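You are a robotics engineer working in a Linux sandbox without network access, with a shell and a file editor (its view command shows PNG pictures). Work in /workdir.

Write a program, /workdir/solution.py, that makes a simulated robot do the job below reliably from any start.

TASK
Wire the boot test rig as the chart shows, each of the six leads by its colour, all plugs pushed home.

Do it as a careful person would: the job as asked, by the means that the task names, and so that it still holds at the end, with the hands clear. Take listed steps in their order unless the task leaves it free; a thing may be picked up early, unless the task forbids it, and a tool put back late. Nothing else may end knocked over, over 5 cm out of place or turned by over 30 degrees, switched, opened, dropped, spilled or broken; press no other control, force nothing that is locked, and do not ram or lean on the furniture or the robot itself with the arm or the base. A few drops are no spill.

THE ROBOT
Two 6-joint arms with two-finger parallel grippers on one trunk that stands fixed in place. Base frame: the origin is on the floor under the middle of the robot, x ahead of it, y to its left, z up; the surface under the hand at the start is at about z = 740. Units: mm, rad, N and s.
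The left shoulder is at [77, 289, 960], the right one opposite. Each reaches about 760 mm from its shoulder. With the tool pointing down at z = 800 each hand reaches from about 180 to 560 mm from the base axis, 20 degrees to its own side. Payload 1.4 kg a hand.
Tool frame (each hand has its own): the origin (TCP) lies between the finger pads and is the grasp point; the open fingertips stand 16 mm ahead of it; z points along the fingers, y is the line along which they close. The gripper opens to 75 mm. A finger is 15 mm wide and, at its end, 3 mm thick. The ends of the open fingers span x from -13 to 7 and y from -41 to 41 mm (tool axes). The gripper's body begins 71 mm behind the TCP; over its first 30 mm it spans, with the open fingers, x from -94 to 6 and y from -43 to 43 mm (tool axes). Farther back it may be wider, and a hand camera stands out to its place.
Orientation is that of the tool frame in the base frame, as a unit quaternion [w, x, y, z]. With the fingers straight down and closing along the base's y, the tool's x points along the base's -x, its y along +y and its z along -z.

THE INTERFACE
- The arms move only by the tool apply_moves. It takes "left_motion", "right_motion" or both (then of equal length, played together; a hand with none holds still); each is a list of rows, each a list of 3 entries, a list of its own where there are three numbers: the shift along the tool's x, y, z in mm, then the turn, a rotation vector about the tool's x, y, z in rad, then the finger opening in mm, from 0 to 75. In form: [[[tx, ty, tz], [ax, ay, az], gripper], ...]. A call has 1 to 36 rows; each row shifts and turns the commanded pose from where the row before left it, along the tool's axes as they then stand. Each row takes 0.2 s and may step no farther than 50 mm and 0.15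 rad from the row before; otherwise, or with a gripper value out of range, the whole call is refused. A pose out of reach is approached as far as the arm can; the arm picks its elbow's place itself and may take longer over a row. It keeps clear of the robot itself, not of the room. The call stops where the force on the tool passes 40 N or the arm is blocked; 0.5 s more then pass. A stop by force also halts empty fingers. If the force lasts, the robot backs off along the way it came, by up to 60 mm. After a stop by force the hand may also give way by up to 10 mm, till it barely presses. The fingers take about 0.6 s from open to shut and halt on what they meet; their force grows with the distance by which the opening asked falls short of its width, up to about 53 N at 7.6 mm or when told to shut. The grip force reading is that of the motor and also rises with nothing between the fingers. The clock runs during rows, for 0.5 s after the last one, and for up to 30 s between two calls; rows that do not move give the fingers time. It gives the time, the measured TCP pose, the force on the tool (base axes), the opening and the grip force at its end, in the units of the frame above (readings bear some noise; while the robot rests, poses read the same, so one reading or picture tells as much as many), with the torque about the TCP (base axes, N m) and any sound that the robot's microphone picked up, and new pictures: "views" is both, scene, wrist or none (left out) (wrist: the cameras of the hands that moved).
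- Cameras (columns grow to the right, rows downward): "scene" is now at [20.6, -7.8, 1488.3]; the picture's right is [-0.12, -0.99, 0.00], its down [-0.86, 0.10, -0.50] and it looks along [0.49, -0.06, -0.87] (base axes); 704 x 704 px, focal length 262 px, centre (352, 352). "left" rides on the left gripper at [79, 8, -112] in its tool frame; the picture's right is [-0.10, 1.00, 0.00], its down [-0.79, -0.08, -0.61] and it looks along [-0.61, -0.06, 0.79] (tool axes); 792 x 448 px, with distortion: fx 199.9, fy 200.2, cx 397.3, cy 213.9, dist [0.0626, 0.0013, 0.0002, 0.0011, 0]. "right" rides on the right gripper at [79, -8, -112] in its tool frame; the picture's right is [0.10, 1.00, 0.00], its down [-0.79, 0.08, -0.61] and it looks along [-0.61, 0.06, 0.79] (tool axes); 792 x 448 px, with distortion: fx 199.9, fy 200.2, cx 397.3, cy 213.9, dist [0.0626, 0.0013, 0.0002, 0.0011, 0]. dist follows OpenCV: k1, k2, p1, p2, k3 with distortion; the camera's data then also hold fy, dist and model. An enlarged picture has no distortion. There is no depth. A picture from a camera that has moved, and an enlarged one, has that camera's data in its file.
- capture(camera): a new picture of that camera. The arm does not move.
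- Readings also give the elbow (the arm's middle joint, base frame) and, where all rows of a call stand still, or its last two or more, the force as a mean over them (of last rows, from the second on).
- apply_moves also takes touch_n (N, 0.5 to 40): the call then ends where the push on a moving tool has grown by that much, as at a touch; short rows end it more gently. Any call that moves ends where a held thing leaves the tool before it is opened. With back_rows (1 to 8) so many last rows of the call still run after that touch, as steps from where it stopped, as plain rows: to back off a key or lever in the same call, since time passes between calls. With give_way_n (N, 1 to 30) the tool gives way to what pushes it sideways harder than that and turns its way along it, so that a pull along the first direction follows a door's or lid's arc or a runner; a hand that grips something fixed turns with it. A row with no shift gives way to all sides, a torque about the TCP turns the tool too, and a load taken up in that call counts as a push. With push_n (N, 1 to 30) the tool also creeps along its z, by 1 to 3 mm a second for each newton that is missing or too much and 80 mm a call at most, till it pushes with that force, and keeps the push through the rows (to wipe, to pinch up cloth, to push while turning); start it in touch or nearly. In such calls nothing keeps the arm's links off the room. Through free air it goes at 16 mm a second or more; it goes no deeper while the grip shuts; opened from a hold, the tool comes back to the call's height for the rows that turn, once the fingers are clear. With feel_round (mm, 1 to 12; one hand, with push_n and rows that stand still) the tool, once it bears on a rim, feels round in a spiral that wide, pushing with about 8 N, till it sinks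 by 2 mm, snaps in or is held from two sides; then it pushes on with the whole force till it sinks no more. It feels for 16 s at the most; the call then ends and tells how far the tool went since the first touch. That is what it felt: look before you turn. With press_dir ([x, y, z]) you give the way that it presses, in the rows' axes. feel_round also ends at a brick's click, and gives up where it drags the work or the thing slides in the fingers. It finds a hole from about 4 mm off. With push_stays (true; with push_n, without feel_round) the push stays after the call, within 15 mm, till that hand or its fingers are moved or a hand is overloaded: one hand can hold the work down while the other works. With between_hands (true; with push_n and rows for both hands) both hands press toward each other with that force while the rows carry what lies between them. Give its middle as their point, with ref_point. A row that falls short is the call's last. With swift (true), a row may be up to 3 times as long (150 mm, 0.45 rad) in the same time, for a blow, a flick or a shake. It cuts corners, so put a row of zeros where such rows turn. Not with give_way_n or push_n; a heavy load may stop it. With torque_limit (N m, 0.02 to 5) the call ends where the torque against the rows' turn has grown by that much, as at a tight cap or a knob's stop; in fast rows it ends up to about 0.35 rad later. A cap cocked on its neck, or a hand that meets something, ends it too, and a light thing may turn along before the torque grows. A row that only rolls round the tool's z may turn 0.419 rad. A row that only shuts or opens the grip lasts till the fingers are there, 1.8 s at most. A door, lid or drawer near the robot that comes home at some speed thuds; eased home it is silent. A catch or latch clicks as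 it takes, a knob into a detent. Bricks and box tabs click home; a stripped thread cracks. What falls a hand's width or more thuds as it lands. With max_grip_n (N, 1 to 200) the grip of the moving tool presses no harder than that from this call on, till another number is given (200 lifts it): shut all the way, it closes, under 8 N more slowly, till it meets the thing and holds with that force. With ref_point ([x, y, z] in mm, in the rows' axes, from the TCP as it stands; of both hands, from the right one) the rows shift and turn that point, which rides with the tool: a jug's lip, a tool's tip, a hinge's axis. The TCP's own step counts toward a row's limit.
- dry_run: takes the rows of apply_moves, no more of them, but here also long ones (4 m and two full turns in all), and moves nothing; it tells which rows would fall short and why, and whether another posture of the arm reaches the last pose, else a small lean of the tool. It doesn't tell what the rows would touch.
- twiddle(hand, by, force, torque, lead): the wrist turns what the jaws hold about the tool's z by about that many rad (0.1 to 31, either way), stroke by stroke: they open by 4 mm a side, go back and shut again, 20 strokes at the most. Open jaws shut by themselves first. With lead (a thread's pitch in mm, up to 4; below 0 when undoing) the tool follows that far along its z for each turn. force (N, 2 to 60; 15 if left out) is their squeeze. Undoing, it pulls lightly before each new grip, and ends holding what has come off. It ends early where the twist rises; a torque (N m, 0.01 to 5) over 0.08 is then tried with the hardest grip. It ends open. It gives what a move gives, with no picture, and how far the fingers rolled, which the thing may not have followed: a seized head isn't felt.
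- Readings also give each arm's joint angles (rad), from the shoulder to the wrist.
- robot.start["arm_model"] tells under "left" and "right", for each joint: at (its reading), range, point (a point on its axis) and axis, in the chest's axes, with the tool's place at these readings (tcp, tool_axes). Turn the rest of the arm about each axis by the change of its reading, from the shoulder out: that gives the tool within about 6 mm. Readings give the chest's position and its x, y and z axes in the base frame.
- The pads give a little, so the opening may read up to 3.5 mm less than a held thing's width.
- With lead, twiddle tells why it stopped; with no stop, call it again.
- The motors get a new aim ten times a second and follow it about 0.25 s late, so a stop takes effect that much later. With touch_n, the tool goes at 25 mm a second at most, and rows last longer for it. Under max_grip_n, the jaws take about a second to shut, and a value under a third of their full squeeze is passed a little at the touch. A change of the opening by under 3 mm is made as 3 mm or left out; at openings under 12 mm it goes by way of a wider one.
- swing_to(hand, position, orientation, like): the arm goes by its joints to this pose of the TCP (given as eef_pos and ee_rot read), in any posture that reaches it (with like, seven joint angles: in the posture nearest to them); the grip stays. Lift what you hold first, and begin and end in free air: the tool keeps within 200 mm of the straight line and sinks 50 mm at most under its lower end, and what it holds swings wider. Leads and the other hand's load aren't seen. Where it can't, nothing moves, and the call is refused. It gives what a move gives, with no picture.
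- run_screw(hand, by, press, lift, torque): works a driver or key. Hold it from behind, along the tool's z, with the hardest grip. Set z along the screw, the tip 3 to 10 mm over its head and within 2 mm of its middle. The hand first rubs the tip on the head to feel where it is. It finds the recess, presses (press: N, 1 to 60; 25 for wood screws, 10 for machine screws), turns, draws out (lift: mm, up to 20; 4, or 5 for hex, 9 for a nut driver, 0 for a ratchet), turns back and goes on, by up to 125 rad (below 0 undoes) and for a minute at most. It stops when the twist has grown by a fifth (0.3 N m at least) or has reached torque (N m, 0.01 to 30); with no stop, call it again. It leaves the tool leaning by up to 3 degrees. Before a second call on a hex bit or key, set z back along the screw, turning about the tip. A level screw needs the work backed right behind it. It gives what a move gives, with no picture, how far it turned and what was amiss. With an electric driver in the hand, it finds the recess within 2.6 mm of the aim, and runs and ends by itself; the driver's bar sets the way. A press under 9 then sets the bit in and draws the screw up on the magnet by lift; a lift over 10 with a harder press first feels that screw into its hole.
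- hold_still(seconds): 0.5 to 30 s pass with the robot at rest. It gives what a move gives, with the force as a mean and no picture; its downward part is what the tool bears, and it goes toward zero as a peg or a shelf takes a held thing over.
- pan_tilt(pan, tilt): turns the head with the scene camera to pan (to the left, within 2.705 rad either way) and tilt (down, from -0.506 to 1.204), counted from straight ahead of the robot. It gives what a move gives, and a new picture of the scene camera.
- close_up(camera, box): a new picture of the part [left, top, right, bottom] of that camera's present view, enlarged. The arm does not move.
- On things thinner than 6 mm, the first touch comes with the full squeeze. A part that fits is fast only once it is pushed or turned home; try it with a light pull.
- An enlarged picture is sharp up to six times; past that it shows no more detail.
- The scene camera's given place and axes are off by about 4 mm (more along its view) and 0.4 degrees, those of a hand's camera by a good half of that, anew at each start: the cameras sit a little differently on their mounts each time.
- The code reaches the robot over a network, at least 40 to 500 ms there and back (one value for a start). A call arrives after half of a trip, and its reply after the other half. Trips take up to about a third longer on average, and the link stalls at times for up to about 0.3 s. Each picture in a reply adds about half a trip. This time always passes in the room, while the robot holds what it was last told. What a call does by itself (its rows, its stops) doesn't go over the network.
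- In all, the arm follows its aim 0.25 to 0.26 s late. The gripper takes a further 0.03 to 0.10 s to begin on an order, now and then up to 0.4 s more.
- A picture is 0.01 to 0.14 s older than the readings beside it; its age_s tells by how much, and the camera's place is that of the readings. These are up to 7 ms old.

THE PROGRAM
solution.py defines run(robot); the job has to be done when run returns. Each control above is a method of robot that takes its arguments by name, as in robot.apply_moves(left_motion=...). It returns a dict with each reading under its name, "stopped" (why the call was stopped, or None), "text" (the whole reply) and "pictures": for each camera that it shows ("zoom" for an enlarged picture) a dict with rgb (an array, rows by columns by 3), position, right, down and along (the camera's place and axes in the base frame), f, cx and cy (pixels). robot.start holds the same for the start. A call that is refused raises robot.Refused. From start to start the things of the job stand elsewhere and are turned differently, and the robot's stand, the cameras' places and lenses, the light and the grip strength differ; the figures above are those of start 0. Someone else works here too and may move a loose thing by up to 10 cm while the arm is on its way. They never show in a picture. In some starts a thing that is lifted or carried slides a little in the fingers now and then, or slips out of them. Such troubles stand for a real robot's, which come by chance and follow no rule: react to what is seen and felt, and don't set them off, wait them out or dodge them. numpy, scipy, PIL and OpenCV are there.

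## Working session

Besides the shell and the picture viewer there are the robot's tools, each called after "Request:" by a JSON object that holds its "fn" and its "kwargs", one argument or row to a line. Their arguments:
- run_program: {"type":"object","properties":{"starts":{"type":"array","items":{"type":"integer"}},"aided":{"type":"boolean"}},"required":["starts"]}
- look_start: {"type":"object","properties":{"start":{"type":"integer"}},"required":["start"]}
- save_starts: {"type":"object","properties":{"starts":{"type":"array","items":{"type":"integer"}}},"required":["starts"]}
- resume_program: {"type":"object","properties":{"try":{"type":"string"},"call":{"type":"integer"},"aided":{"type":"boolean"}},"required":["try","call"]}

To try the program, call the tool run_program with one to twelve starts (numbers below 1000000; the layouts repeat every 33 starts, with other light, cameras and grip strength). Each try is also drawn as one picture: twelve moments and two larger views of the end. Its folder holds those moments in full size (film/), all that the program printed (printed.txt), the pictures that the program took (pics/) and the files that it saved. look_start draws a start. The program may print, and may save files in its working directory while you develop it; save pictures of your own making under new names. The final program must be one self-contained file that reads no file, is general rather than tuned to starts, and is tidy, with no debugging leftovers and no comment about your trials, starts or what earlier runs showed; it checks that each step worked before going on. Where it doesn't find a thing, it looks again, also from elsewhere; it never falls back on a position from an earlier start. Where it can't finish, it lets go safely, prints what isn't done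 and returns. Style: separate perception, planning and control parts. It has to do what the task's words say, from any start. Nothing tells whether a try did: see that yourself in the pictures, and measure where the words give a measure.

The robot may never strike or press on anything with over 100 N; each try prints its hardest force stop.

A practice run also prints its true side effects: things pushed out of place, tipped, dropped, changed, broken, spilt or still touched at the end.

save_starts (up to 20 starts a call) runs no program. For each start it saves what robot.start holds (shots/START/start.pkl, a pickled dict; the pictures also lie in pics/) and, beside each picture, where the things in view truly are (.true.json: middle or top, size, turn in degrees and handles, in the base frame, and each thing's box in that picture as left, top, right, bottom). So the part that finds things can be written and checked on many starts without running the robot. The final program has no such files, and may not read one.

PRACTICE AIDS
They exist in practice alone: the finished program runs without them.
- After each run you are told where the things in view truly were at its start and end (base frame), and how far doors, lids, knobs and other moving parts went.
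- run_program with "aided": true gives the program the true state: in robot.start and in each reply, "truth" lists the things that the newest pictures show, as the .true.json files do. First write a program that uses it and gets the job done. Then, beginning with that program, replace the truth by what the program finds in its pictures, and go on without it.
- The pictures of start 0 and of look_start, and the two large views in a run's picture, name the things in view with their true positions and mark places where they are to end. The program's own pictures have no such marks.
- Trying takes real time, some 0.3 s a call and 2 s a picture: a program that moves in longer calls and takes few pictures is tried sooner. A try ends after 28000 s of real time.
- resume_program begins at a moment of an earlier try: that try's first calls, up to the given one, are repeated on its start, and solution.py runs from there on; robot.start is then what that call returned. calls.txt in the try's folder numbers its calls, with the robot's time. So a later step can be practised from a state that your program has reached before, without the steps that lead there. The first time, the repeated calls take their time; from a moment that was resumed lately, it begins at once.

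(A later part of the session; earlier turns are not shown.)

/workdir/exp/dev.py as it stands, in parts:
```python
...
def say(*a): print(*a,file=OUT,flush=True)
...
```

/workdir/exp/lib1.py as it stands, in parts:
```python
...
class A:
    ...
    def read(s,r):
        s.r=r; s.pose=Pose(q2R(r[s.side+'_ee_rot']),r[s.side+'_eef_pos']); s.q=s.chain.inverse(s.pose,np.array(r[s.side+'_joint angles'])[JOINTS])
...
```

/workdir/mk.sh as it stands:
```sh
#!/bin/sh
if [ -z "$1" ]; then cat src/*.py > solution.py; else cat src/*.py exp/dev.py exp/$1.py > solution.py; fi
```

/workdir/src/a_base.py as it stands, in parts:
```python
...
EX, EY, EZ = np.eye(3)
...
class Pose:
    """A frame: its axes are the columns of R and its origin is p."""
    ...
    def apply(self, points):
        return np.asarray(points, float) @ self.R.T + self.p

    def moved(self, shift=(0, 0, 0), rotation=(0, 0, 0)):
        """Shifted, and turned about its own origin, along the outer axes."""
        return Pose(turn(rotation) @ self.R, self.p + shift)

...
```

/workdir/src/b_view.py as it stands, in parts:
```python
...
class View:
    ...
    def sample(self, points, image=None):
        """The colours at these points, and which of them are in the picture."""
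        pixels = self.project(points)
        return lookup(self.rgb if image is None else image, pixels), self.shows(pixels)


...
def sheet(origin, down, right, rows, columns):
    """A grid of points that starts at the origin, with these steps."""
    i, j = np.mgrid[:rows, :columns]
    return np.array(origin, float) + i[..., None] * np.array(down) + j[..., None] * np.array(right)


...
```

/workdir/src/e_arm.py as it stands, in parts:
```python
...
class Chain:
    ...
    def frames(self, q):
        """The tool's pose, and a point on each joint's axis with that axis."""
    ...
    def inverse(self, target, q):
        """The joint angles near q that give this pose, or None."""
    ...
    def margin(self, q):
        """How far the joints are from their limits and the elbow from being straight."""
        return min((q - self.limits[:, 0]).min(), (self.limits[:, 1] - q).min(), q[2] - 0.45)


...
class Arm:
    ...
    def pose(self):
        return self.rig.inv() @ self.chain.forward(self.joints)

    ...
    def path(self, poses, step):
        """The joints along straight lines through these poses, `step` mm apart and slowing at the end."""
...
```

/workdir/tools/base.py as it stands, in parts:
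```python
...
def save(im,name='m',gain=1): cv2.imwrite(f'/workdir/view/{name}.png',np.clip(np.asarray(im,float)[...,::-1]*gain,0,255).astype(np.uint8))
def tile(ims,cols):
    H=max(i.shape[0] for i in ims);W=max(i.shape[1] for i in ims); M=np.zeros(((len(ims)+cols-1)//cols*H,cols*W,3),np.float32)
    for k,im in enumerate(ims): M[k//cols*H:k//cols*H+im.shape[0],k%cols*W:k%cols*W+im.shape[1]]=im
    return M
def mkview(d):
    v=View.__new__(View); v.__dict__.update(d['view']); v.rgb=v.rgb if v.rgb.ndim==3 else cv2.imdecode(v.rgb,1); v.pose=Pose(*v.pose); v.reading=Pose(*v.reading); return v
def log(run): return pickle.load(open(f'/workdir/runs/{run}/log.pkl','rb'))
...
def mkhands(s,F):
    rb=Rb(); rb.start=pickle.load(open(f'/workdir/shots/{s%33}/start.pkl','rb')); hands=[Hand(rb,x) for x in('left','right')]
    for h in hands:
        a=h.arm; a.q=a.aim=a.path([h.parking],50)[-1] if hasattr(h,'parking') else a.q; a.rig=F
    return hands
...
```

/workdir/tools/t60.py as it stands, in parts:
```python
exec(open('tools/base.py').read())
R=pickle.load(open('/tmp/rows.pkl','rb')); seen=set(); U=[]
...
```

```bash
cd /workdir && cat > tools/t62.py <<'EOF'
exec(open('tools/base.py').read())
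run=sys.argv[1]; y0,y1=map(int,sys.argv[2].split(',')); L=log(run); ims=[]
for n in sys.argv[3:]:
    n=int(n); vs=[mkview(d) for d in L[n:n+2] if d['tag']=='table']
    grid=sheet((30,y1,6),-EX*.6,-EY*.6,int(260/.6),int((y1-y0)/.6)); rgb=np.zeros(grid.shape,np.float32)
    for v in vs:
        c,i=v.sample(grid); rgb[i]=c[i]
    im=np.clip(rgb*1.3,0,255).astype(np.uint8); cv2.putText(im,str(n),(4,420),0,.6,(255,0,255),2); ims.append(im)
save(tile(ims,3))
EOF
python3 tools/t62.py 022_start53 -400,-110 133 150 169 186 194 202; grep -A22 "== green at \[-110.2" runs/022_start53/trace.txt | grep -v survey | cut -c1-170
```

```text
== green at [-110.2  -320.53] yaw -33 sc 0.00 right cost 11.47 tilt 17 back False -> (array([-161.92, -339.25,    5.02]), -33)
    look#188 t=651.0 ok=True p=[-126.38 -311.27  131.01] corr=[-0.3  -2.14  1.01] [ 0.13 -0.12 -0.01] w=27.0
    look#189 t=654.8 ok=True p=[-126.03 -309.32   45.57] corr=[ 1.32 -0.51 -2.22] [-0.2   0.06  0.31] w=27.0
    shut [-0.08  0.43 -2.06] 2.6 [-1.2, 1.5, 4.2]
== green at [-120.3  -322.02] yaw -40 sc 0.00 right cost 13.66 tilt 0 back False -> (array([-172.46, -339.45,    5.02]), -40)
    look#192 t=676.1 ok=True p=[-130.4  -310.79  133.28] corr=[-2.25  0.54  1.67] [ 0.1  -0.04 -0.31] w=25.5
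    look#193 t=680.6 ok=True p=[-131.76 -312.26   44.66] corr=[ 0.59 -1.16 -3.67] [-0.09  0.17  0.34] w=25.5
    shut [ 1.05  0.95 -3.61] 2.6 [-1.3, -0.3, 2.3]
== green at [-114.41 -331.85] yaw -34 sc 0.00 right cost 16.47 tilt 17 back False -> (array([-161.88, -357.85,    5.02]), -34)
    look#196 t=704.2 ok=True p=[-131.01 -318.13  134.07] corr=[-1.43  1.31  2.87] [ 0.33 -0.25 -0.26] w=25.7
    look#197 t=708.0 ok=True p=[-128.92 -321.17   47.26] corr=[ 1.23 -0.78 -2.49] [0.01 0.02 0.08] w=25.7
    shut [ 0.76 -1.24 -1.79] 2.6 [0.2, 1.5, 2.2]
== green at [-108.17 -336.49] yaw -32 sc 0.00 right cost 15.27 tilt 0 back False -> (array([-153.06, -357.49,    5.02]), -32)
    look#200 t=730.2 ok=True p=[-125.62 -319.86  128.68] corr=[-1.37  0.55  1.83] [-0.04 -0.03 -0.09] w=25.7
    look#201 t=734.5 ok=True p=[-118.24 -329.14   46.06] corr=[ 1.38 -0.62 -4.16] [-0.04  0.18  0.52] w=25.7
    shut [ 1.48  1.98 -3.29] 2.6 [-1.0, -1.8, 0.5]
== overlook (-172,)
    look#204 t=758.5 ok=True p=[ -25.78 -170.26  172.95] corr=[-5.95  1.89  2.22] [-0.11 -0.03 -0.45] w=25.5
```

View /workdir/view/m.png

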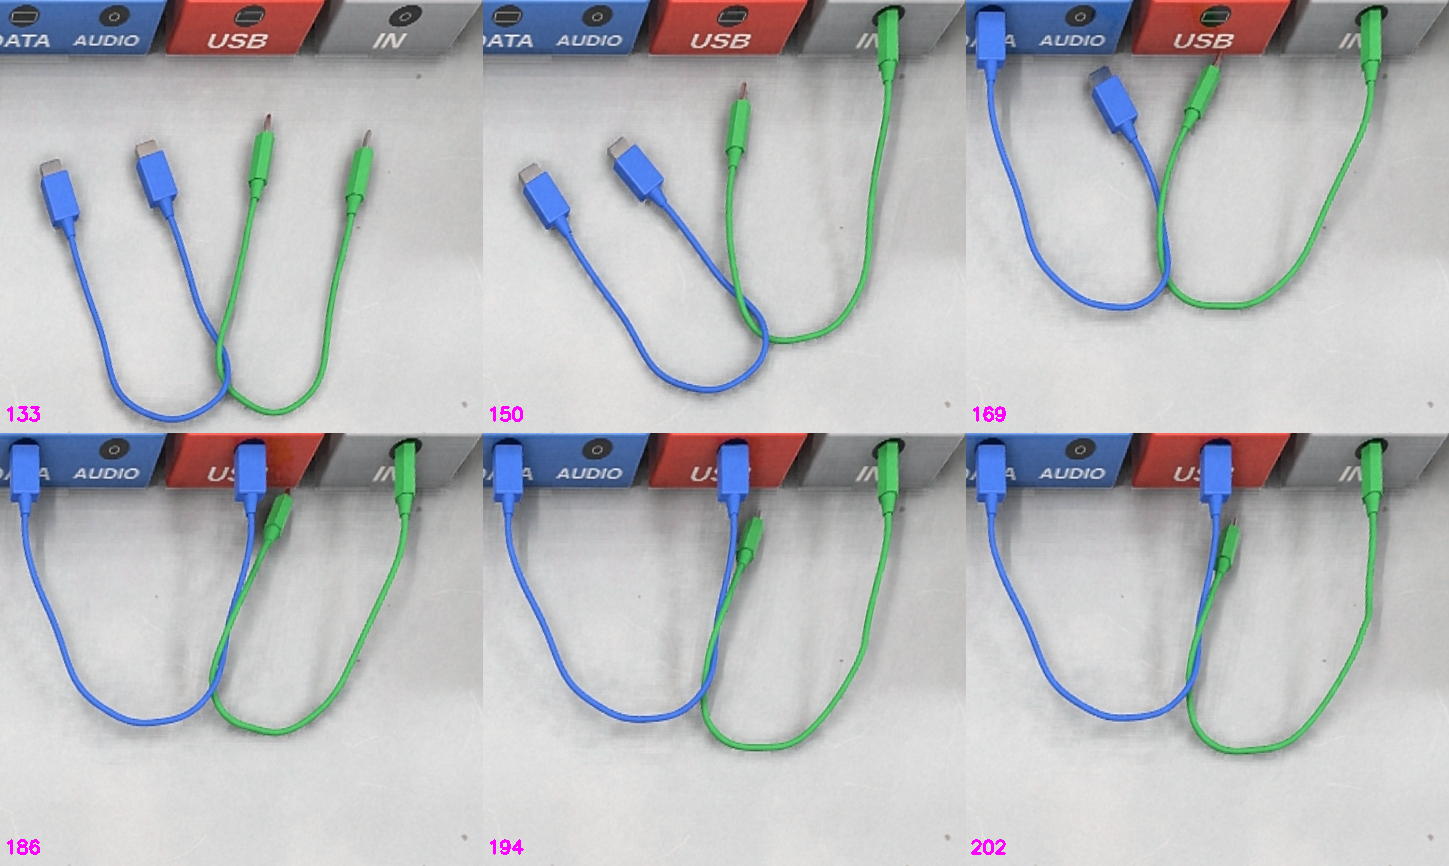

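```bash
cd /workdir && echo 39; grep -B7 -A3 "FAILED" runs/022_start39/trace.txt | grep -v ^survey | cut -c1-200; echo 37; grep -B9 -m1 "FAILED" runs/022_start37/trace.txt | grep -v ^survey| cut -c1-200; echo 50;  grep -B9 -m1 "FAILED" runs/022_start50/trace.txt | grep -v ^survey| cut -c1-200; cat tools/t50.py; grep -E "^survey" runs/022_start37/trace.txt | tail -6 | cut -c1-200
```

```text
39
    look#99 t=307.4 ok=True p=[ -27.06 -340.88   72.69] corr=[0.88 0.16 0.34] [ 0.03 -0.01  0.11] w=25.1
    fit#100 jack m=0.90 p=[  -0.43 -340.12   34.27] d=[ 2.57 -0.12  0.27] [ 1.03 -0.14  0.01]
== red at [-153.34  296.3 ] yaw -8 sc 1.03 left cost 1.29 tilt 30 back False -> supply +
    look#103 t=317.4 ok=True p=[-139.16  301.46  133.48] corr=[-7.12  1.07  8.2 ] [ 0.9  -3.65 -1.59] w=29.2
    look#104 t=320.6 ok=False p=[-178.2   299.02   45.11] corr=[0. 0. 0.] [0. 0. 0.] w=29.2
    fit#105 banana m=0.97 p=[-154.37  297.38    7.82] d=[-1.17  0.93  1.76] [-0.27  0.29  1.31]
  FAILED Failed("something is in the fingers' way") 
== yellow at [-33.75 132.17] yaw -12 sc 1.03 left cost 1.42 tilt 30 back False -> ammeter COM
    look#108 t=334.3 ok=True p=[-62.71 131.23 121.93] corr=[ -6.67  -6.21 -11.22] [ 0.22 -0.24  0.24] w=29.2
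--
== red at [-159.83  237.81] yaw -4 sc 1.03 left cost 1.72 tilt 30 back False -> ammeter A
    look#173 t=538.5 ok=True p=[-125.92  233.99  139.09] corr=[ 1.47 -4.57  7.7 ] [ 0.06 -0.14 -0.02] w=28.1
    look#174 t=542.0 ok=False p=[-181.98  240.54   47.91] corr=[0. 0. 0.] [0. 0. 0.] w=28.1
    fit#175 banana m=0.97 p=[-163.04  239.99    6.71] d=[-3.35  1.95  0.65] [-0.28  0.04 -2.38]
    !! left 549.0 [] stopped in row 5 (left hand): the force on the tool passed its limit at 40 N (the readings are from after the stop); the commanded pose is now the measured one
    !! right 549.0 [] stopped in row 5 (left hand): the force on the tool passed its limit at 40 N (the readings are from after the stop); the commanded pose is now the measured one
  FAILED Halted('stopped in row 5 (left hand): the force on the tool passed its limit at 40 N (the readings are from after the stop); the commanded pose is now the measured one') 
== red at [-153.38  296.27] yaw -8 sc 1.03 left cost 3.80 tilt 17 back False -> supply +
    look#178 t=562.1 ok=True p=[-128.24  303.6   130.14] corr=[0.65 4.3  1.  ] [-0.06  0.11  0.07] w=28.1
37
== white at [-97.79  10.34] yaw 36 sc 0.84 left cost -0.01 tilt 30 back False -> boot OUT
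    look#33 t=113.2 ok=True p=[-120.18   -2.63  122.65] corr=[-2.95  1.37 -3.73] [-0.32 -0.1   0.06] w=28.4
    look#34 t=116.9 ok=True p=[-114.56   -1.99   50.33] corr=[1.17 0.9  2.41] [-0.03 -0.03  0.05] w=28.4
    fit#35 barrel m=0.68 p=[-103.21   13.1     6.31] d=[-2.76  5.42  0.25] [-13.6   -1.29   8.85]
    fit#36 barrel m=0.68 p=[-103.21   13.11    6.31] d=[-2.76  5.42  0.25] [-13.6   -1.29   8.86]
    shut [ 0.43  0.24 -2.08] 12.8 [0.0, 0.3, 1.5]
    look#37 t=126.5 ok=True p=[-136.44  -14.46   37.28] corr=[ 0.97  1.66 -1.46] [-0.27 -0.21 -0.14] w=12.8
    fit#38 barrel m=0.47 p=[-125.73   -2.23   27.11] d=[-5.51  0.72 -2.8 ] [-20.46  12.17   1.52]
    fit#39 barrel m=0.55 p=[-115.58    7.28   21.38] d=[ 8.25  0.24 -8.86] [-24.63  19.72   3.59]
  FAILED Failed("the plug doesn't show between the fingers") 
50
== white at [ -86.93 -127.73] yaw -44 sc 1.06 right cost -0.63 tilt 30 back False -> fixture POWER
    look#99 t=341.8 ok=True p=[-105.24 -106.25  135.12] corr=[0.92 6.06 7.12] [ 0.39 -0.38  0.04] w=28.3
    look#100 t=345.9 ok=True p=[-102.33 -111.12   42.04] corr=[ 0.68  2.02 -3.74] [ 0.13  0.21 -0.15] w=28.3
    fit#101 barrel m=0.87 p=[ -89.68 -125.6     6.79] d=[-3.46 -0.38  0.73] [10.13 -0.15 -0.36]
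    shut [-0.54 -0.75 -0.52] 13.0 [1.1, 0.8, 5.9]
    look#102 t=354.2 ok=True p=[-107.33 -111.9    39.78] corr=[-0.48  0.03  0.51] [-0.09  0.07 -0.01] w=13.0
    fit#103 barrel m=0.53 p=[ -88.28 -126.62   30.59] d=[2.09 1.22 0.14] [0.26 3.81 1.06]
    fit#104 barrel m=0.58 p=[ -80.39 -134.56   35.04] d=[13.28  1.02  4.58] [30.86 14.92 -2.68]
  FAILED Failed("the plug doesn't show between the fingers") 
exec(open('/workdir/tools/base.py').read())
ims=[]
for a in sys.argv[1:]:
    run,n=a.split(':'); L=log(run); d=L[int(n)]; v=mkview(d)
    im=v.rgb
    if d['tag']=='fit': 
        im=drawfit(v,SHN[d['shape']],Pose(*d['found']),k=1,half=200,gain=1.2)
    ims.append(im)
save(tile(ims,3 if ims[0].shape[1]<600 else 2))
survey#180 red(-84,346,-12;0.95) red(-68,404,-12;0.90) yel(-154,89,144;0.53)
survey#197 red(-33,347,32;0.90) yel(-154,89,144;0.53)
survey#201 red(-24,343,28;0.96) red(-169,299,-96;0.53) yel(-154,89,144;0.53)
survey#205 red(-22,334,16;0.94) red(-120,377,160;0.59) yel(-154,89,144;0.53)
survey#209 red(-26,331,20;0.98) red(-116,373,164;0.58) yel(-154,89,144;0.53)
survey#213 red(-59,290,-4;0.96) red(-97,367,168;0.54) yel(-154,89,144;0.53)
```

```bash
cd /workdir && python3 tools/t50.py 022_start37:35 022_start37:38 022_start50:103 && cp view/m.png view/m1.png && python3 tools/t62.py 022_start37 190,470 180 197 201 205 209 213
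```

```text
(no output)
```

View /workdir/view/m1.png

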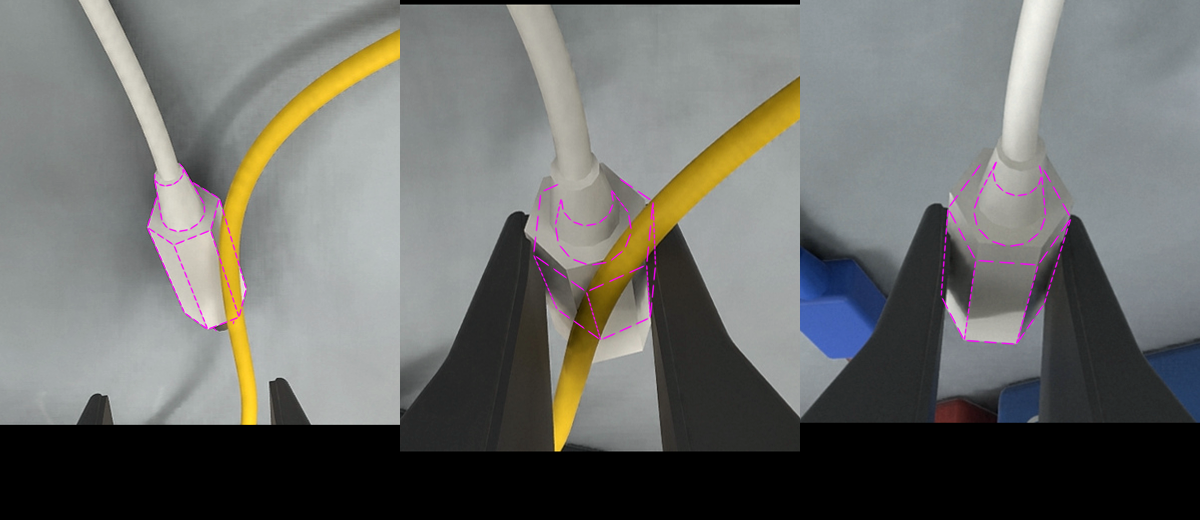

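View /workdir/view/m.png

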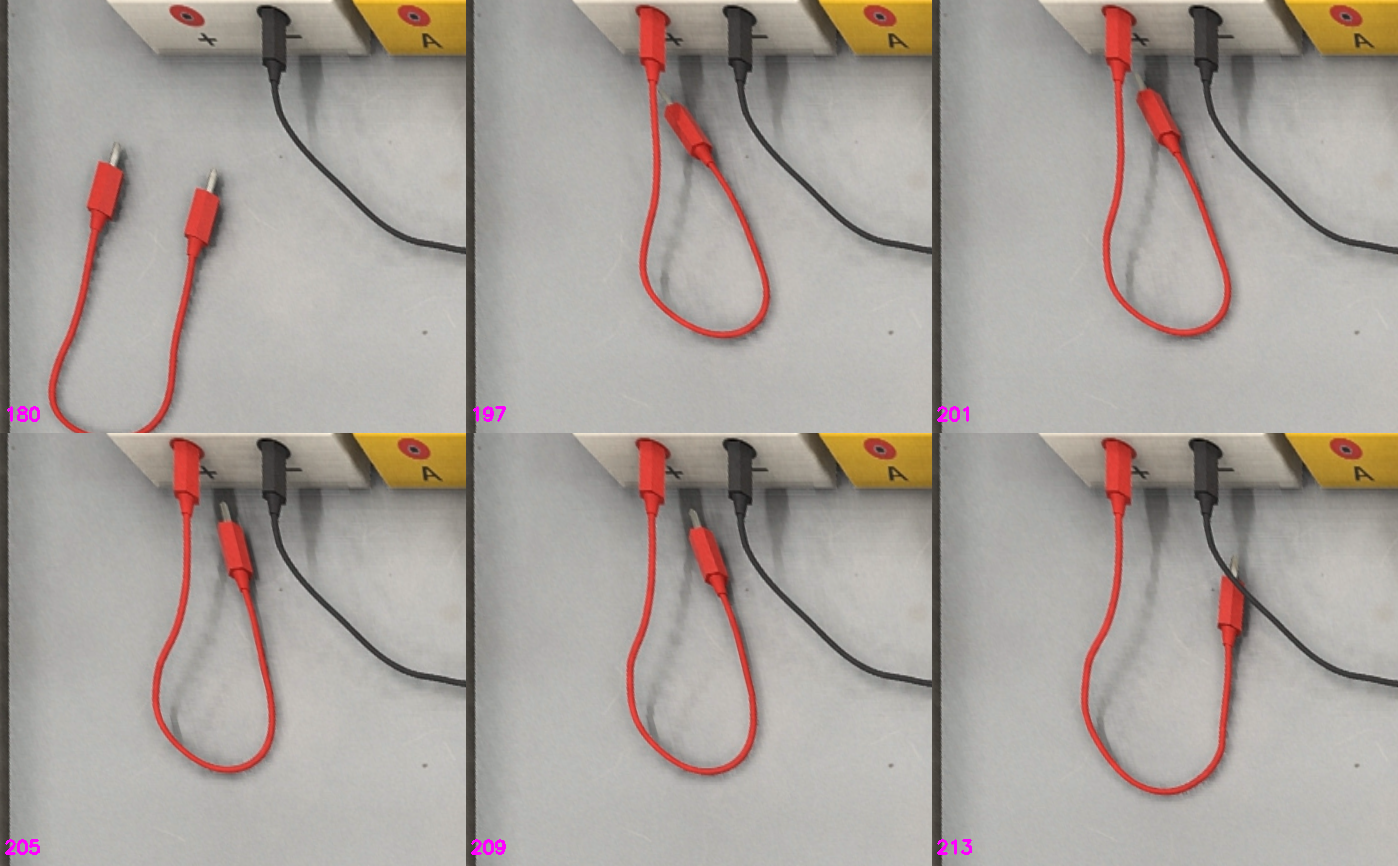

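```bash
cd /workdir && ls runs/022_start39; grep -nE "^(1[6-9][0-9]|2[0-9][0-9])\b" runs/022_start39/calls.txt | grep -E " (32[0-9]|54[0-9]|55[0-3])\.[0-9]" | cut -c1-220; cat > /tmp/a.py <<'EOF'
exec(open('/workdir/tools/base.py').read())
L=log('022_start39'); F=Pose(*L[0]['rig']); h=mkhands(39,F)[0]; a=h.arm
print(a.chain.limits.T)
for n in (104,174,179):
    d=L[n]; print(n,d['tag'],d['q'],d['tool'][1]); 
    p=Pose(*d['tool']); q=a.chain.inverse(F@p.moved((0,0,-35)),d['joints']); print('  at grasp',q, a.chain.margin(q)); pose,pts,ax=a.chain.frames(q); print(pts.round(), pose.p)
# highest elbow angles in all runs
import glob
rows=[]
for r in sorted(glob.glob('runs/02[12]_start*')):
    r=os.path.basename(r); L=log(r); F=Pose(*L[0]['rig'])
    for n,d in enumerate(L):
        if d['tag']=='look' and d['width']>20 and d['tool'][1][2]<56 and d['tool'][1][0]<-60:
            rows.append((d['q'][2],r,n,d['side'],d['q'],F.apply(d['tool'][1])))
for x in sorted(rows,key=lambda x:-x[0])[:25]: print(*x[1:])
EOF
python3 /tmp/a.py
```

```text
calls.txt
film
film.png
log.pkl
pics
printed.txt
solution.py
trace.txt
165:165 320.6 s apply_moves
166:166 321.2 s close_up
167:167 323.7 s apply_moves
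168:168 324.9 s apply_moves
169:169 328.7 s apply_moves
170:170 328.8 s close_up
171:171 328.9 s close_up
275:275 542.0 s apply_moves
276:276 542.7 s close_up
277:277 545.4 s apply_moves
278:278 547.6 s apply_moves
279:279 549.0 s apply_moves
280:280 550.2 s apply_moves
[[-2.58 -1.54  0.03 -1.54  0.03 -2.06]
 [ 3.02  2.06  3.05  1.54  3.11  2.06]]
104 look [ 0.1   0.28  2.47 -0.06  1.54 -0.  ] [-178.2   299.02   45.11]
  at grasp [ 0.1   0.35  2.58 -0.3   1.55 -0.03] 0.47328167328003046
[[  60.  300.  919.]
 [  80.  298.  960.]
 [ 170.  289. 1208.]
 [ 279.  277.  981.]
 [ 350.  270.  936.]
 [ 332.  271.  886.]] [357.46 266.36 750.11]
174 look [ 0.32  0.3   2.42 -0.01  1.68  0.25] [-181.98  240.54   47.91]
  at grasp [ 0.34  0.36  2.54 -0.26  1.7   0.23] 0.5131955844205223
[[  60.  300.  919.]
 [  79.  293.  960.]
 [ 166.  262. 1207.]
 [ 276.  223.  984.]
 [ 342.  199.  938.]
 [ 327.  210.  889.]] [353.52 207.88 752.91]
179 look [ 0.1   0.4   2.22  0.29  1.55 -0.  ] [-172.84  298.68   47.27]
  at grasp [ 0.11  0.43  2.34  0.08  1.56 -0.03] 0.7172510799121654
[[  60.  300.  919.]
 [  80.  298.  960.]
 [ 188.  286. 1200.]
 [ 334.  270.  995.]
 [ 393.  263.  936.]
 [ 366.  266.  890.]] [362.81 266.01 752.27]
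022_start52 69 right [ 0.11  0.05  2.66 -0.15  1.48 -0.04] [ 345.11 -264.07  785.16]
022_start73 99 right [-0.29  0.1   2.63  0.06  1.21 -0.73] [ 308.31 -341.29  787.2 ]
022_start52 173 left [ 0.5   0.17  2.58 -0.17  1.62  0.09] [335.17 160.73 787.59]
022_start50 36 left [-0.11  0.18  2.56 -0.15  1.55 -0.16] [362.09 342.57 786.68]
022_start73 162 left [ 0.28  0.18  2.56 -0.09  1.53 -0.07] [346.89 213.56 788.28]
022_start43 141 left [ 0.37  0.2   2.54 -0.06  1.76  0.38] [340.14 206.04 785.62]
021_start36 105 left [ 0.24  0.18  2.53 -0.06  1.76  0.43] [367.21 246.76 789.98]
021_start36 140 right [ 0.61  0.2   2.53 -0.08  1.76  0.37] [ 316.53 -144.63  784.46]
022_start44 169 right [-0.38  0.21  2.5  -0.02  1.3  -0.47] [ 352.52 -382.52  787.48]
022_start52 35 left [-0.09  0.22  2.49 -0.13  1.47 -0.17] [387.88 314.23 789.63]
021_start35 168 left [ 0.07  0.23  2.49 -0.07  1.64  0.12] [366.84 287.59 786.6 ]
021_start58 155 right [0.32 0.23 2.49 0.03 1.88 0.5 ] [ 341.52 -232.13  786.29]
022_start53 104 left [-0.16  0.23  2.49 -0.13  1.66  0.28] [371.86 349.93 786.13]
022_start52 88 right [ 0.22  0.15  2.49  0.12  1.15 -0.8 ] [ 343.2  -204.87  792.39]
022_start39 104 left [ 0.1   0.28  2.47 -0.06  1.54 -0.  ] [357.46 266.36 785.11]
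021_start63 126 left [-0.02  0.23  2.46 -0.06  1.32 -0.46] [385.69 289.54 785.31]
021_start34 4 left [-0.21  0.29  2.43 -0.05  1.39 -0.34] [377.6  349.39 785.05]
022_start73 114 right [-0.09  0.24  2.43  0.6   1.08 -1.76] [ 289.19 -276.37  787.07]
021_start36 122 left [0.17 0.23 2.42 0.24 2.01 1.12] [355.6  294.15 791.34]
022_start39 174 left [ 0.32  0.3   2.42 -0.01  1.68  0.25] [353.52 207.88 787.91]
022_start52 52 left [ 0.1   0.27  2.41 -0.06  1.32 -0.45] [397.67 243.3  790.83]
021_start34 21 left [-0.06  0.29  2.4   0.09  1.22 -0.73] [371.35 287.25 787.48]
022_start45 142 left [-0.07  0.29  2.39 -0.07  1.74  0.2 ] [396.23 340.88 785.98]
022_start56 125 left [ 0.22  0.3   2.38 -0.09  1.68  0.16] [398.85 249.87 785.75]
021_start34 69 left [ 0.53  0.31  2.38 -0.01  1.83  0.51] [356.98 151.84 786.58]
```

```bash
cd /workdir && cat > /tmp/a.py <<'EOF'
exec(open('/workdir/tools/base.py').read())
import glob
rows=[]
for r in sorted(glob.glob('runs/02[12]_start*')+glob.glob('runs/018_start*')):
    r=os.path.basename(r); L=log(r); F=Pose(*L[0]['rig'])
    for n,d in enumerate(L):
        if d['tag']=='look' and d['width']>20 and d['tool'][1][2]<56 and d['tool'][1][0]<-60:
            P=F@Pose(*d['tool']); cam=P.apply((79,0,-112))-(0,0,35)
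            rows.append((cam[0],r,n,d['side'],cam,round(math.degrees(math.acos(-P.R[2,2]))),F.p[:2],Pose(*d['tool']).apply((79,0,-112))-(0,0,35)))
for x in sorted(rows,key=lambda x:x[0])[:22]: print(*x[1:])
L=log('022_start39'); ims=[mkview(L[n]).rgb for n in (104,174)]
ims.append(cv2.imread('runs/022_start39/film/'+sorted(os.listdir('runs/022_start39/film'))[9])[...,::-1])
ims.append(mkview(L[0]).rgb[250:])
save(tile(ims,2))
EOF
python3 /tmp/a.py; ls runs/022_start39/film
```

```text
021_start36 140 right [ 195.73 -170.01  809.05] 29 [497.94  65.08] [-302.61 -234.57   69.05]
022_start73 99 right [ 201.69 -404.33  810.89] 29 [492.57  14.42] [-286.69 -421.62   70.89]
021_start58 111 right [ 212.81 -138.04  809.16] 30 [494.07 116.11] [-281.54 -253.84   69.16]
022_start43 141 left [216.62 196.61 809.25] 29 [542.32  12.62] [-325.14  184.98   69.25]
022_start52 173 left [218.71 203.25 811.02] 30 [497.58 -37.29] [-279.06  240.33   71.02]
021_start58 155 right [ 222.45 -197.47  809.65] 30 [494.07 116.11] [-271.97 -313.28   69.65]
022_start52 69 right [ 226.03 -299.14  808.26] 30 [497.58 -37.29] [-271.36 -262.05   68.26]
018_start0 67 right [ 229.64 -300.79  809.11] 29 [490.3  -34.95] [-260.53 -265.96   69.11]
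022_start39 174 left [229.88 217.05 811.32] 30 [534.9  -33.11] [-305.65  249.39   71.32]
022_start44 169 right [ 229.96 -400.27  811.22] 29 [550.67 -29.73] [-323.28 -368.3    71.22]
022_start52 107 left [230.91 -41.2  812.85] 30 [497.58 -37.29] [-266.67   -4.11   72.85]
022_start73 162 left [231.2  257.9  811.88] 29 [492.57  14.42] [-263.78  240.87   71.88]
021_start34 101 left [232.21 103.32 811.45] 30 [491.95  14.07] [-260.13   88.1    71.45]
021_start34 69 left [233.12 152.27 810.27] 29 [491.95  14.07] [-259.44  137.05   70.27]
022_start39 104 left [235.16 284.49 809.28] 29 [534.9  -33.11] [-300.53  316.84   69.28]
022_start50 36 left [238.7  341.71 811.33] 29 [543.22  24.54] [-302.68  318.92   71.33]
021_start34 36 right [ 242.73 -107.65  808.93] 30 [491.95  14.07] [-248.68 -122.83   68.93]
021_start35 168 left [243.11 278.61 809.87] 30 [540.39  18.34] [-297.28  260.28   69.87]
021_start36 40 left [243.31   6.44 814.72] 30 [497.94  65.08] [-254.72  -58.2    74.72]
021_start36 105 left [245.76 220.13 812.64] 30 [497.94  65.08] [-251.91  155.48   72.64]
022_start73 67 right [249.8  -89.67 808.62] 30 [492.57  14.42] [-241.71 -106.5    68.62]
021_start34 164 right [ 251.11 -114.43  811.03] 30 [491.95  14.07] [-240.27 -129.56   71.03]
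00_0s.png
01_30s.png
02_56s.png
03_97s.png
04_129s.png
05_185s.png
06_233s.png
07_324s.png
08_404s.png
09_555s.png
10_650s.png
11_722s.png
```

View /workdir/view/m.png

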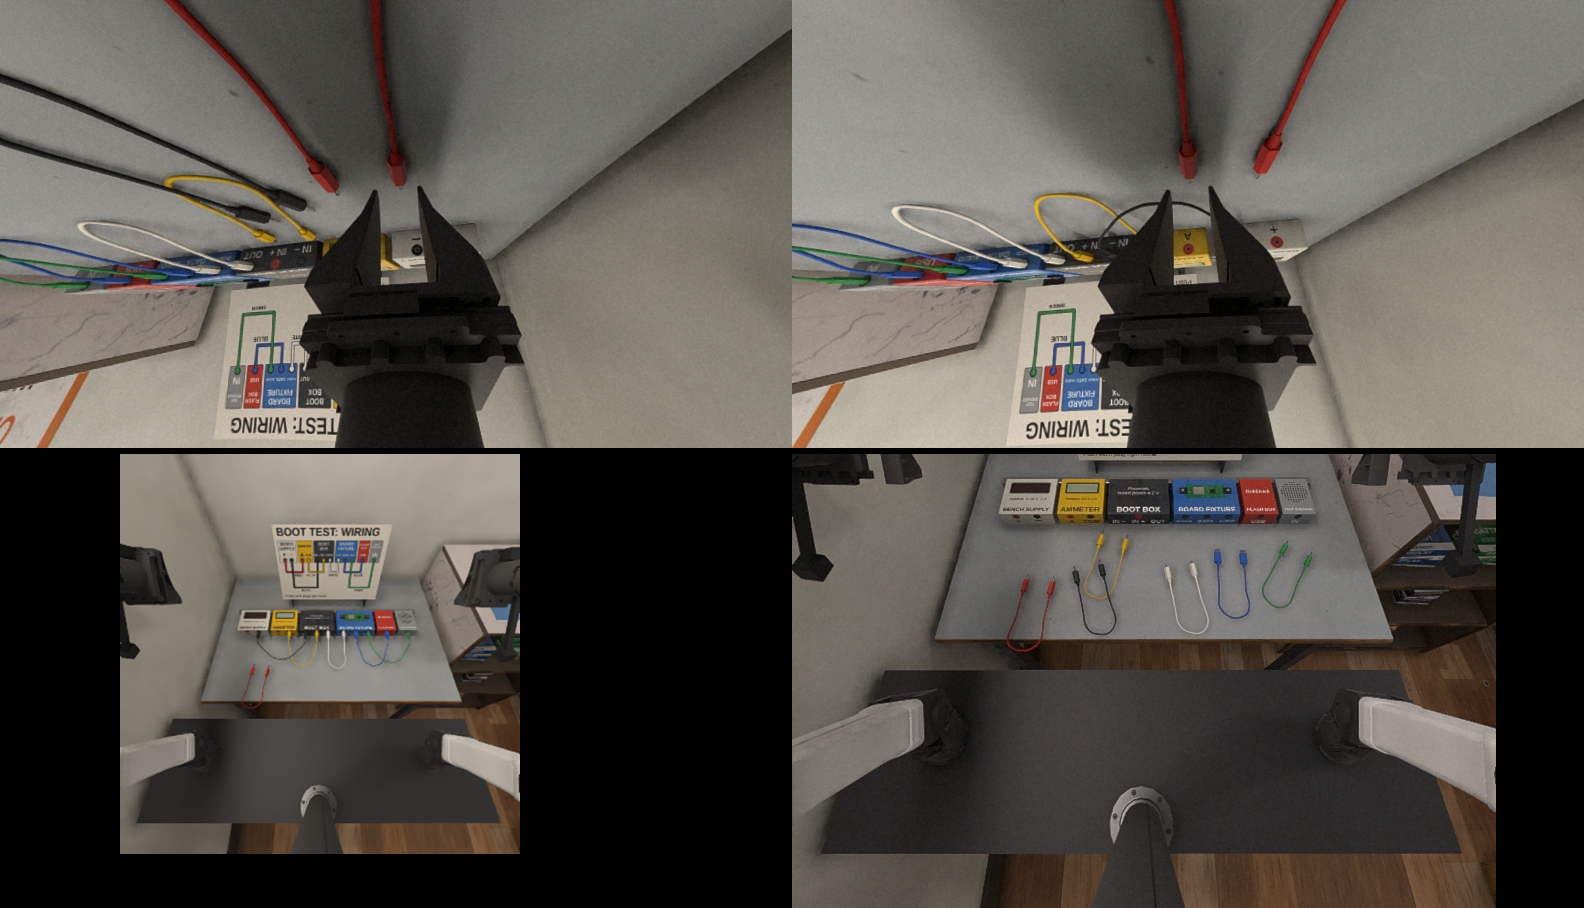

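```bash
cd /workdir && cat > exp/r39.py <<'EOF'
def run(robot):
    r=robot.start
    def show(r):
        say(r['time_s'],r['left_eef_pos'],r['left_ee_rot'],'F',r['left_wrist_force'],'T',r['left_torque'],r['left_joint angles'],r['stopped'])
    show(r)
    r=robot.hold_still(seconds=0.5); show(r)
    w,x,y,z=r['left_ee_rot']; R=Rotation.from_quat([x,y,z,w]).as_matrix()
    robot.capture(camera='scene'); robot.close_up(camera='scene',box=[120,330,330,540]); robot.capture(camera='left')
    for k in range(6):
        r=robot.apply_moves(left_motion=[[(R.T@[0,0,5.]).tolist(),[0,0,0],28]]+[[[0,0,0],[0,0,0],28]]*3); show(r)
    robot.capture(camera='left')
    for k in range(8):
        r=robot.apply_moves(left_motion=[[(R.T@[0,0,-5.]).tolist(),[0,0,0],28]]+[[[0,0,0],[0,0,0],28]]*3); show(r)
    robot.capture(camera='left')
EOF
./mk.sh r39
```

```text
(no output)
```

Request:
{"fn": "resume_program", "kwargs": {
  "try": "022_start39",
  "call": 167
}}

```text
start 39: the program ran to its end; ended at 345 s after 20 calls; force stops 0; side effects: none; picture: runs/023_start39/film.png
truly, at the start (base frame, mm): red lead middle [280.0, 244.0, 742.0]; red plug middle [376.0, 263.0, 746.0], turned -96.0 degrees; red plug middle [370.0, 204.0, 746.0], turned -96.0 degrees; black lead middle [315.0, 97.0, 743.0]; black plug middle [397.0, 151.0, 746.0], turned -74.0 degrees; black plug middle [414.0, 93.0, 746.0], turned -75.0 degrees; yellow lead middle [398.0, 91.0, 742.0]; yellow plug middle [495.0, 100.0, 746.0], turned -102.0 degrees; yellow plug middle [482.0, 42.0, 746.0], turned -102.0 degrees; white lead middle [318.0, -104.0, 742.0]; white plug middle [402.0, -59.0, 746.0], turned -80.0 degrees; white plug middle [413.0, -118.0, 746.0], turned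 -80.0 degrees; blue lead middle [354.0, -202.0, 742.0]; blue plug middle [446.0, -177.0, 744.0], turned -93.0 degrees; blue plug middle [443.0, -237.0, 744.0], turned -93.0 degrees; green lead middle [376.0, -313.0, 742.0]
truly, at the end (base frame, mm): red lead middle [280.0, 244.0, 742.0]; red plug middle [376.0, 263.0, 746.0], turned -96.0 degrees; red plug middle [370.0, 204.0, 746.0], turned -96.0 degrees; black lead middle [315.0, 97.0, 743.0]; black plug middle [397.0, 151.0, 746.0], turned -74.0 degrees; black plug middle [414.0, 93.0, 746.0], turned -75.0 degrees; yellow lead middle [398.0, 91.0, 742.0]; yellow plug middle [495.0, 100.0, 746.0], turned -102.0 degrees; yellow plug middle [482.0, 42.0, 746.0], turned -102.0 degrees; white lead middle [440.0, -72.0, 758.0]; white plug middle [529.0, -38.0, 774.0], turned -90.0 degrees; white plug middle [529.0, -103.0, 774.0], turned -90.0 degrees; blue lead middle [444.0, -220.0, 758.0]; blue plug middle [528.0, -155.0, 774.0], turned -90.0 degrees; blue plug middle [528.0, -285.0, 774.0], turned -91.0 degrees; green lead middle [448.0, -291.0, 762.0]
```

```bash
cd /workdir && ./mk.sh full; cat runs/023_start39/trace.txt | cut -c1-230; ls runs/023_start39/pics | grep png; cat > /tmp/a.py <<'EOF'
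exec(open('/workdir/tools/base.py').read())
fs=sorted(glob.glob('runs/023_start39/pics/*.png'))[-5:]
print(fs)
save(tile([cv2.imread(f)[...,::-1][:600] for f in fs[1:]],2))
EOF
python3 /tmp/a.py
```

```text
323.7 [355.7, 266.6, 749.6] [0.212, 0.045, 0.976, -0.02] F [-8.1, 3.4, 24.2] T [-0.3, 0.12, -0.17] [0.101, 0.367, 0.0, 2.505, -0.157, 1.553, 0.012] None
324.8 [355.7, 266.6, 749.6] [0.212, 0.045, 0.976, -0.02] F [-8.6, 2.6, 24.5] T [-0.27, 0.1, -0.15] [0.101, 0.367, 0.0, 2.505, -0.157, 1.553, 0.012] None
326.6 [355.7, 266.5, 749.6] [0.212, 0.045, 0.976, -0.02] F [-7.6, 3.4, 19.4] T [-0.28, 0.04, -0.21] [0.103, 0.367, 0.0, 2.505, -0.157, 1.555, 0.014] None
328.0 [355.7, 266.5, 749.6] [0.211, 0.045, 0.976, -0.019] F [-4.8, 2.7, 12.0] T [-0.18, -0.02, -0.16] [0.103, 0.367, 0.0, 2.505, -0.157, 1.555, 0.014] None
329.4 [355.6, 266.5, 749.6] [0.211, 0.044, 0.976, -0.019] F [-1.3, 1.7, 4.2] T [-0.11, -0.02, -0.08] [0.103, 0.365, 0.0, 2.506, -0.157, 1.557, 0.016] None
330.8 [357.1, 266.0, 751.6] [0.216, 0.042, 0.975, -0.019] F [1.1, 1.0, -2.0] T [-0.05, 0.01, 0.0] [0.103, 0.358, 0.0, 2.506, -0.157, 1.559, 0.019] None
332.2 [356.3, 266.2, 755.4] [0.215, 0.042, 0.976, -0.02] F [0.3, 0.1, -1.6] T [-0.02, -0.03, -0.02] [0.103, 0.34, 0.0, 2.506, -0.14, 1.559, 0.021] None
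333.6 [355.3, 266.2, 760.9] [0.215, 0.042, 0.976, -0.02] F [0.0, 0.2, -1.5] T [-0.02, -0.02, -0.04] [0.103, 0.316, 0.0, 2.506, -0.113, 1.559, 0.021] None
335.1 [355.3, 266.2, 761.0] [0.215, 0.042, 0.976, -0.02] F [-0.6, 0.5, 1.1] T [0.0, 0.04, -0.02] [0.103, 0.314, 0.0, 2.506, -0.113, 1.559, 0.021] None
336.5 [357.7, 265.8, 758.5] [0.218, 0.042, 0.975, -0.02] F [-0.9, 0.4, 2.1] T [0.02, 0.06, -0.01] [0.103, 0.328, 0.0, 2.506, -0.134, 1.559, 0.021] None
337.9 [358.9, 265.9, 753.8] [0.219, 0.042, 0.975, -0.02] F [0.0, 0.8, 1.5] T [0.0, 0.07, -0.04] [0.103, 0.351, 0.0, 2.505, -0.159, 1.559, 0.021] None
339.2 [359.8, 265.7, 750.0] [0.22, 0.042, 0.974, -0.02] F [-0.2, 1.2, 1.8] T [-0.01, 0.04, 0.01] [0.103, 0.37, 0.0, 2.505, -0.18, 1.559, 0.021] None
340.6 [360.2, 265.9, 749.2] [0.221, 0.042, 0.974, -0.02] F [-2.6, 1.9, 9.7] T [-0.14, 0.06, -0.08] [0.103, 0.374, 0.0, 2.505, -0.185, 1.559, 0.021] None
342.0 [360.3, 265.8, 749.1] [0.221, 0.042, 0.974, -0.02] F [-8.3, 2.5, 21.1] T [-0.3, 0.04, -0.14] [0.103, 0.374, 0.0, 2.505, -0.185, 1.559, 0.021] None
343.4 [360.4, 265.8, 749.0] [0.221, 0.042, 0.974, -0.02] F [-11.3, 4.4, 30.0] T [-0.37, 0.01, -0.18] [0.103, 0.374, 0.0, 2.505, -0.185, 1.559, 0.021] None
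344.8 [358.7, 265.8, 746.2] [0.216, 0.042, 0.975, -0.02] F [-14.9, 3.7, 35.4] T [-0.43, 0.06, -0.17] [0.103, 0.384, 0.0, 2.505, -0.185, 1.559, 0.021] None
204_scene.png
205_zoom.png
206_left.png
213_left.png
223_left.png
['runs/023_start39/pics/204_scene.png', 'runs/023_start39/pics/205_zoom.png', 'runs/023_start39/pics/206_left.png', 'runs/023_start39/pics/213_left.png', 'runs/023_start39/pics/223_left.png']
```

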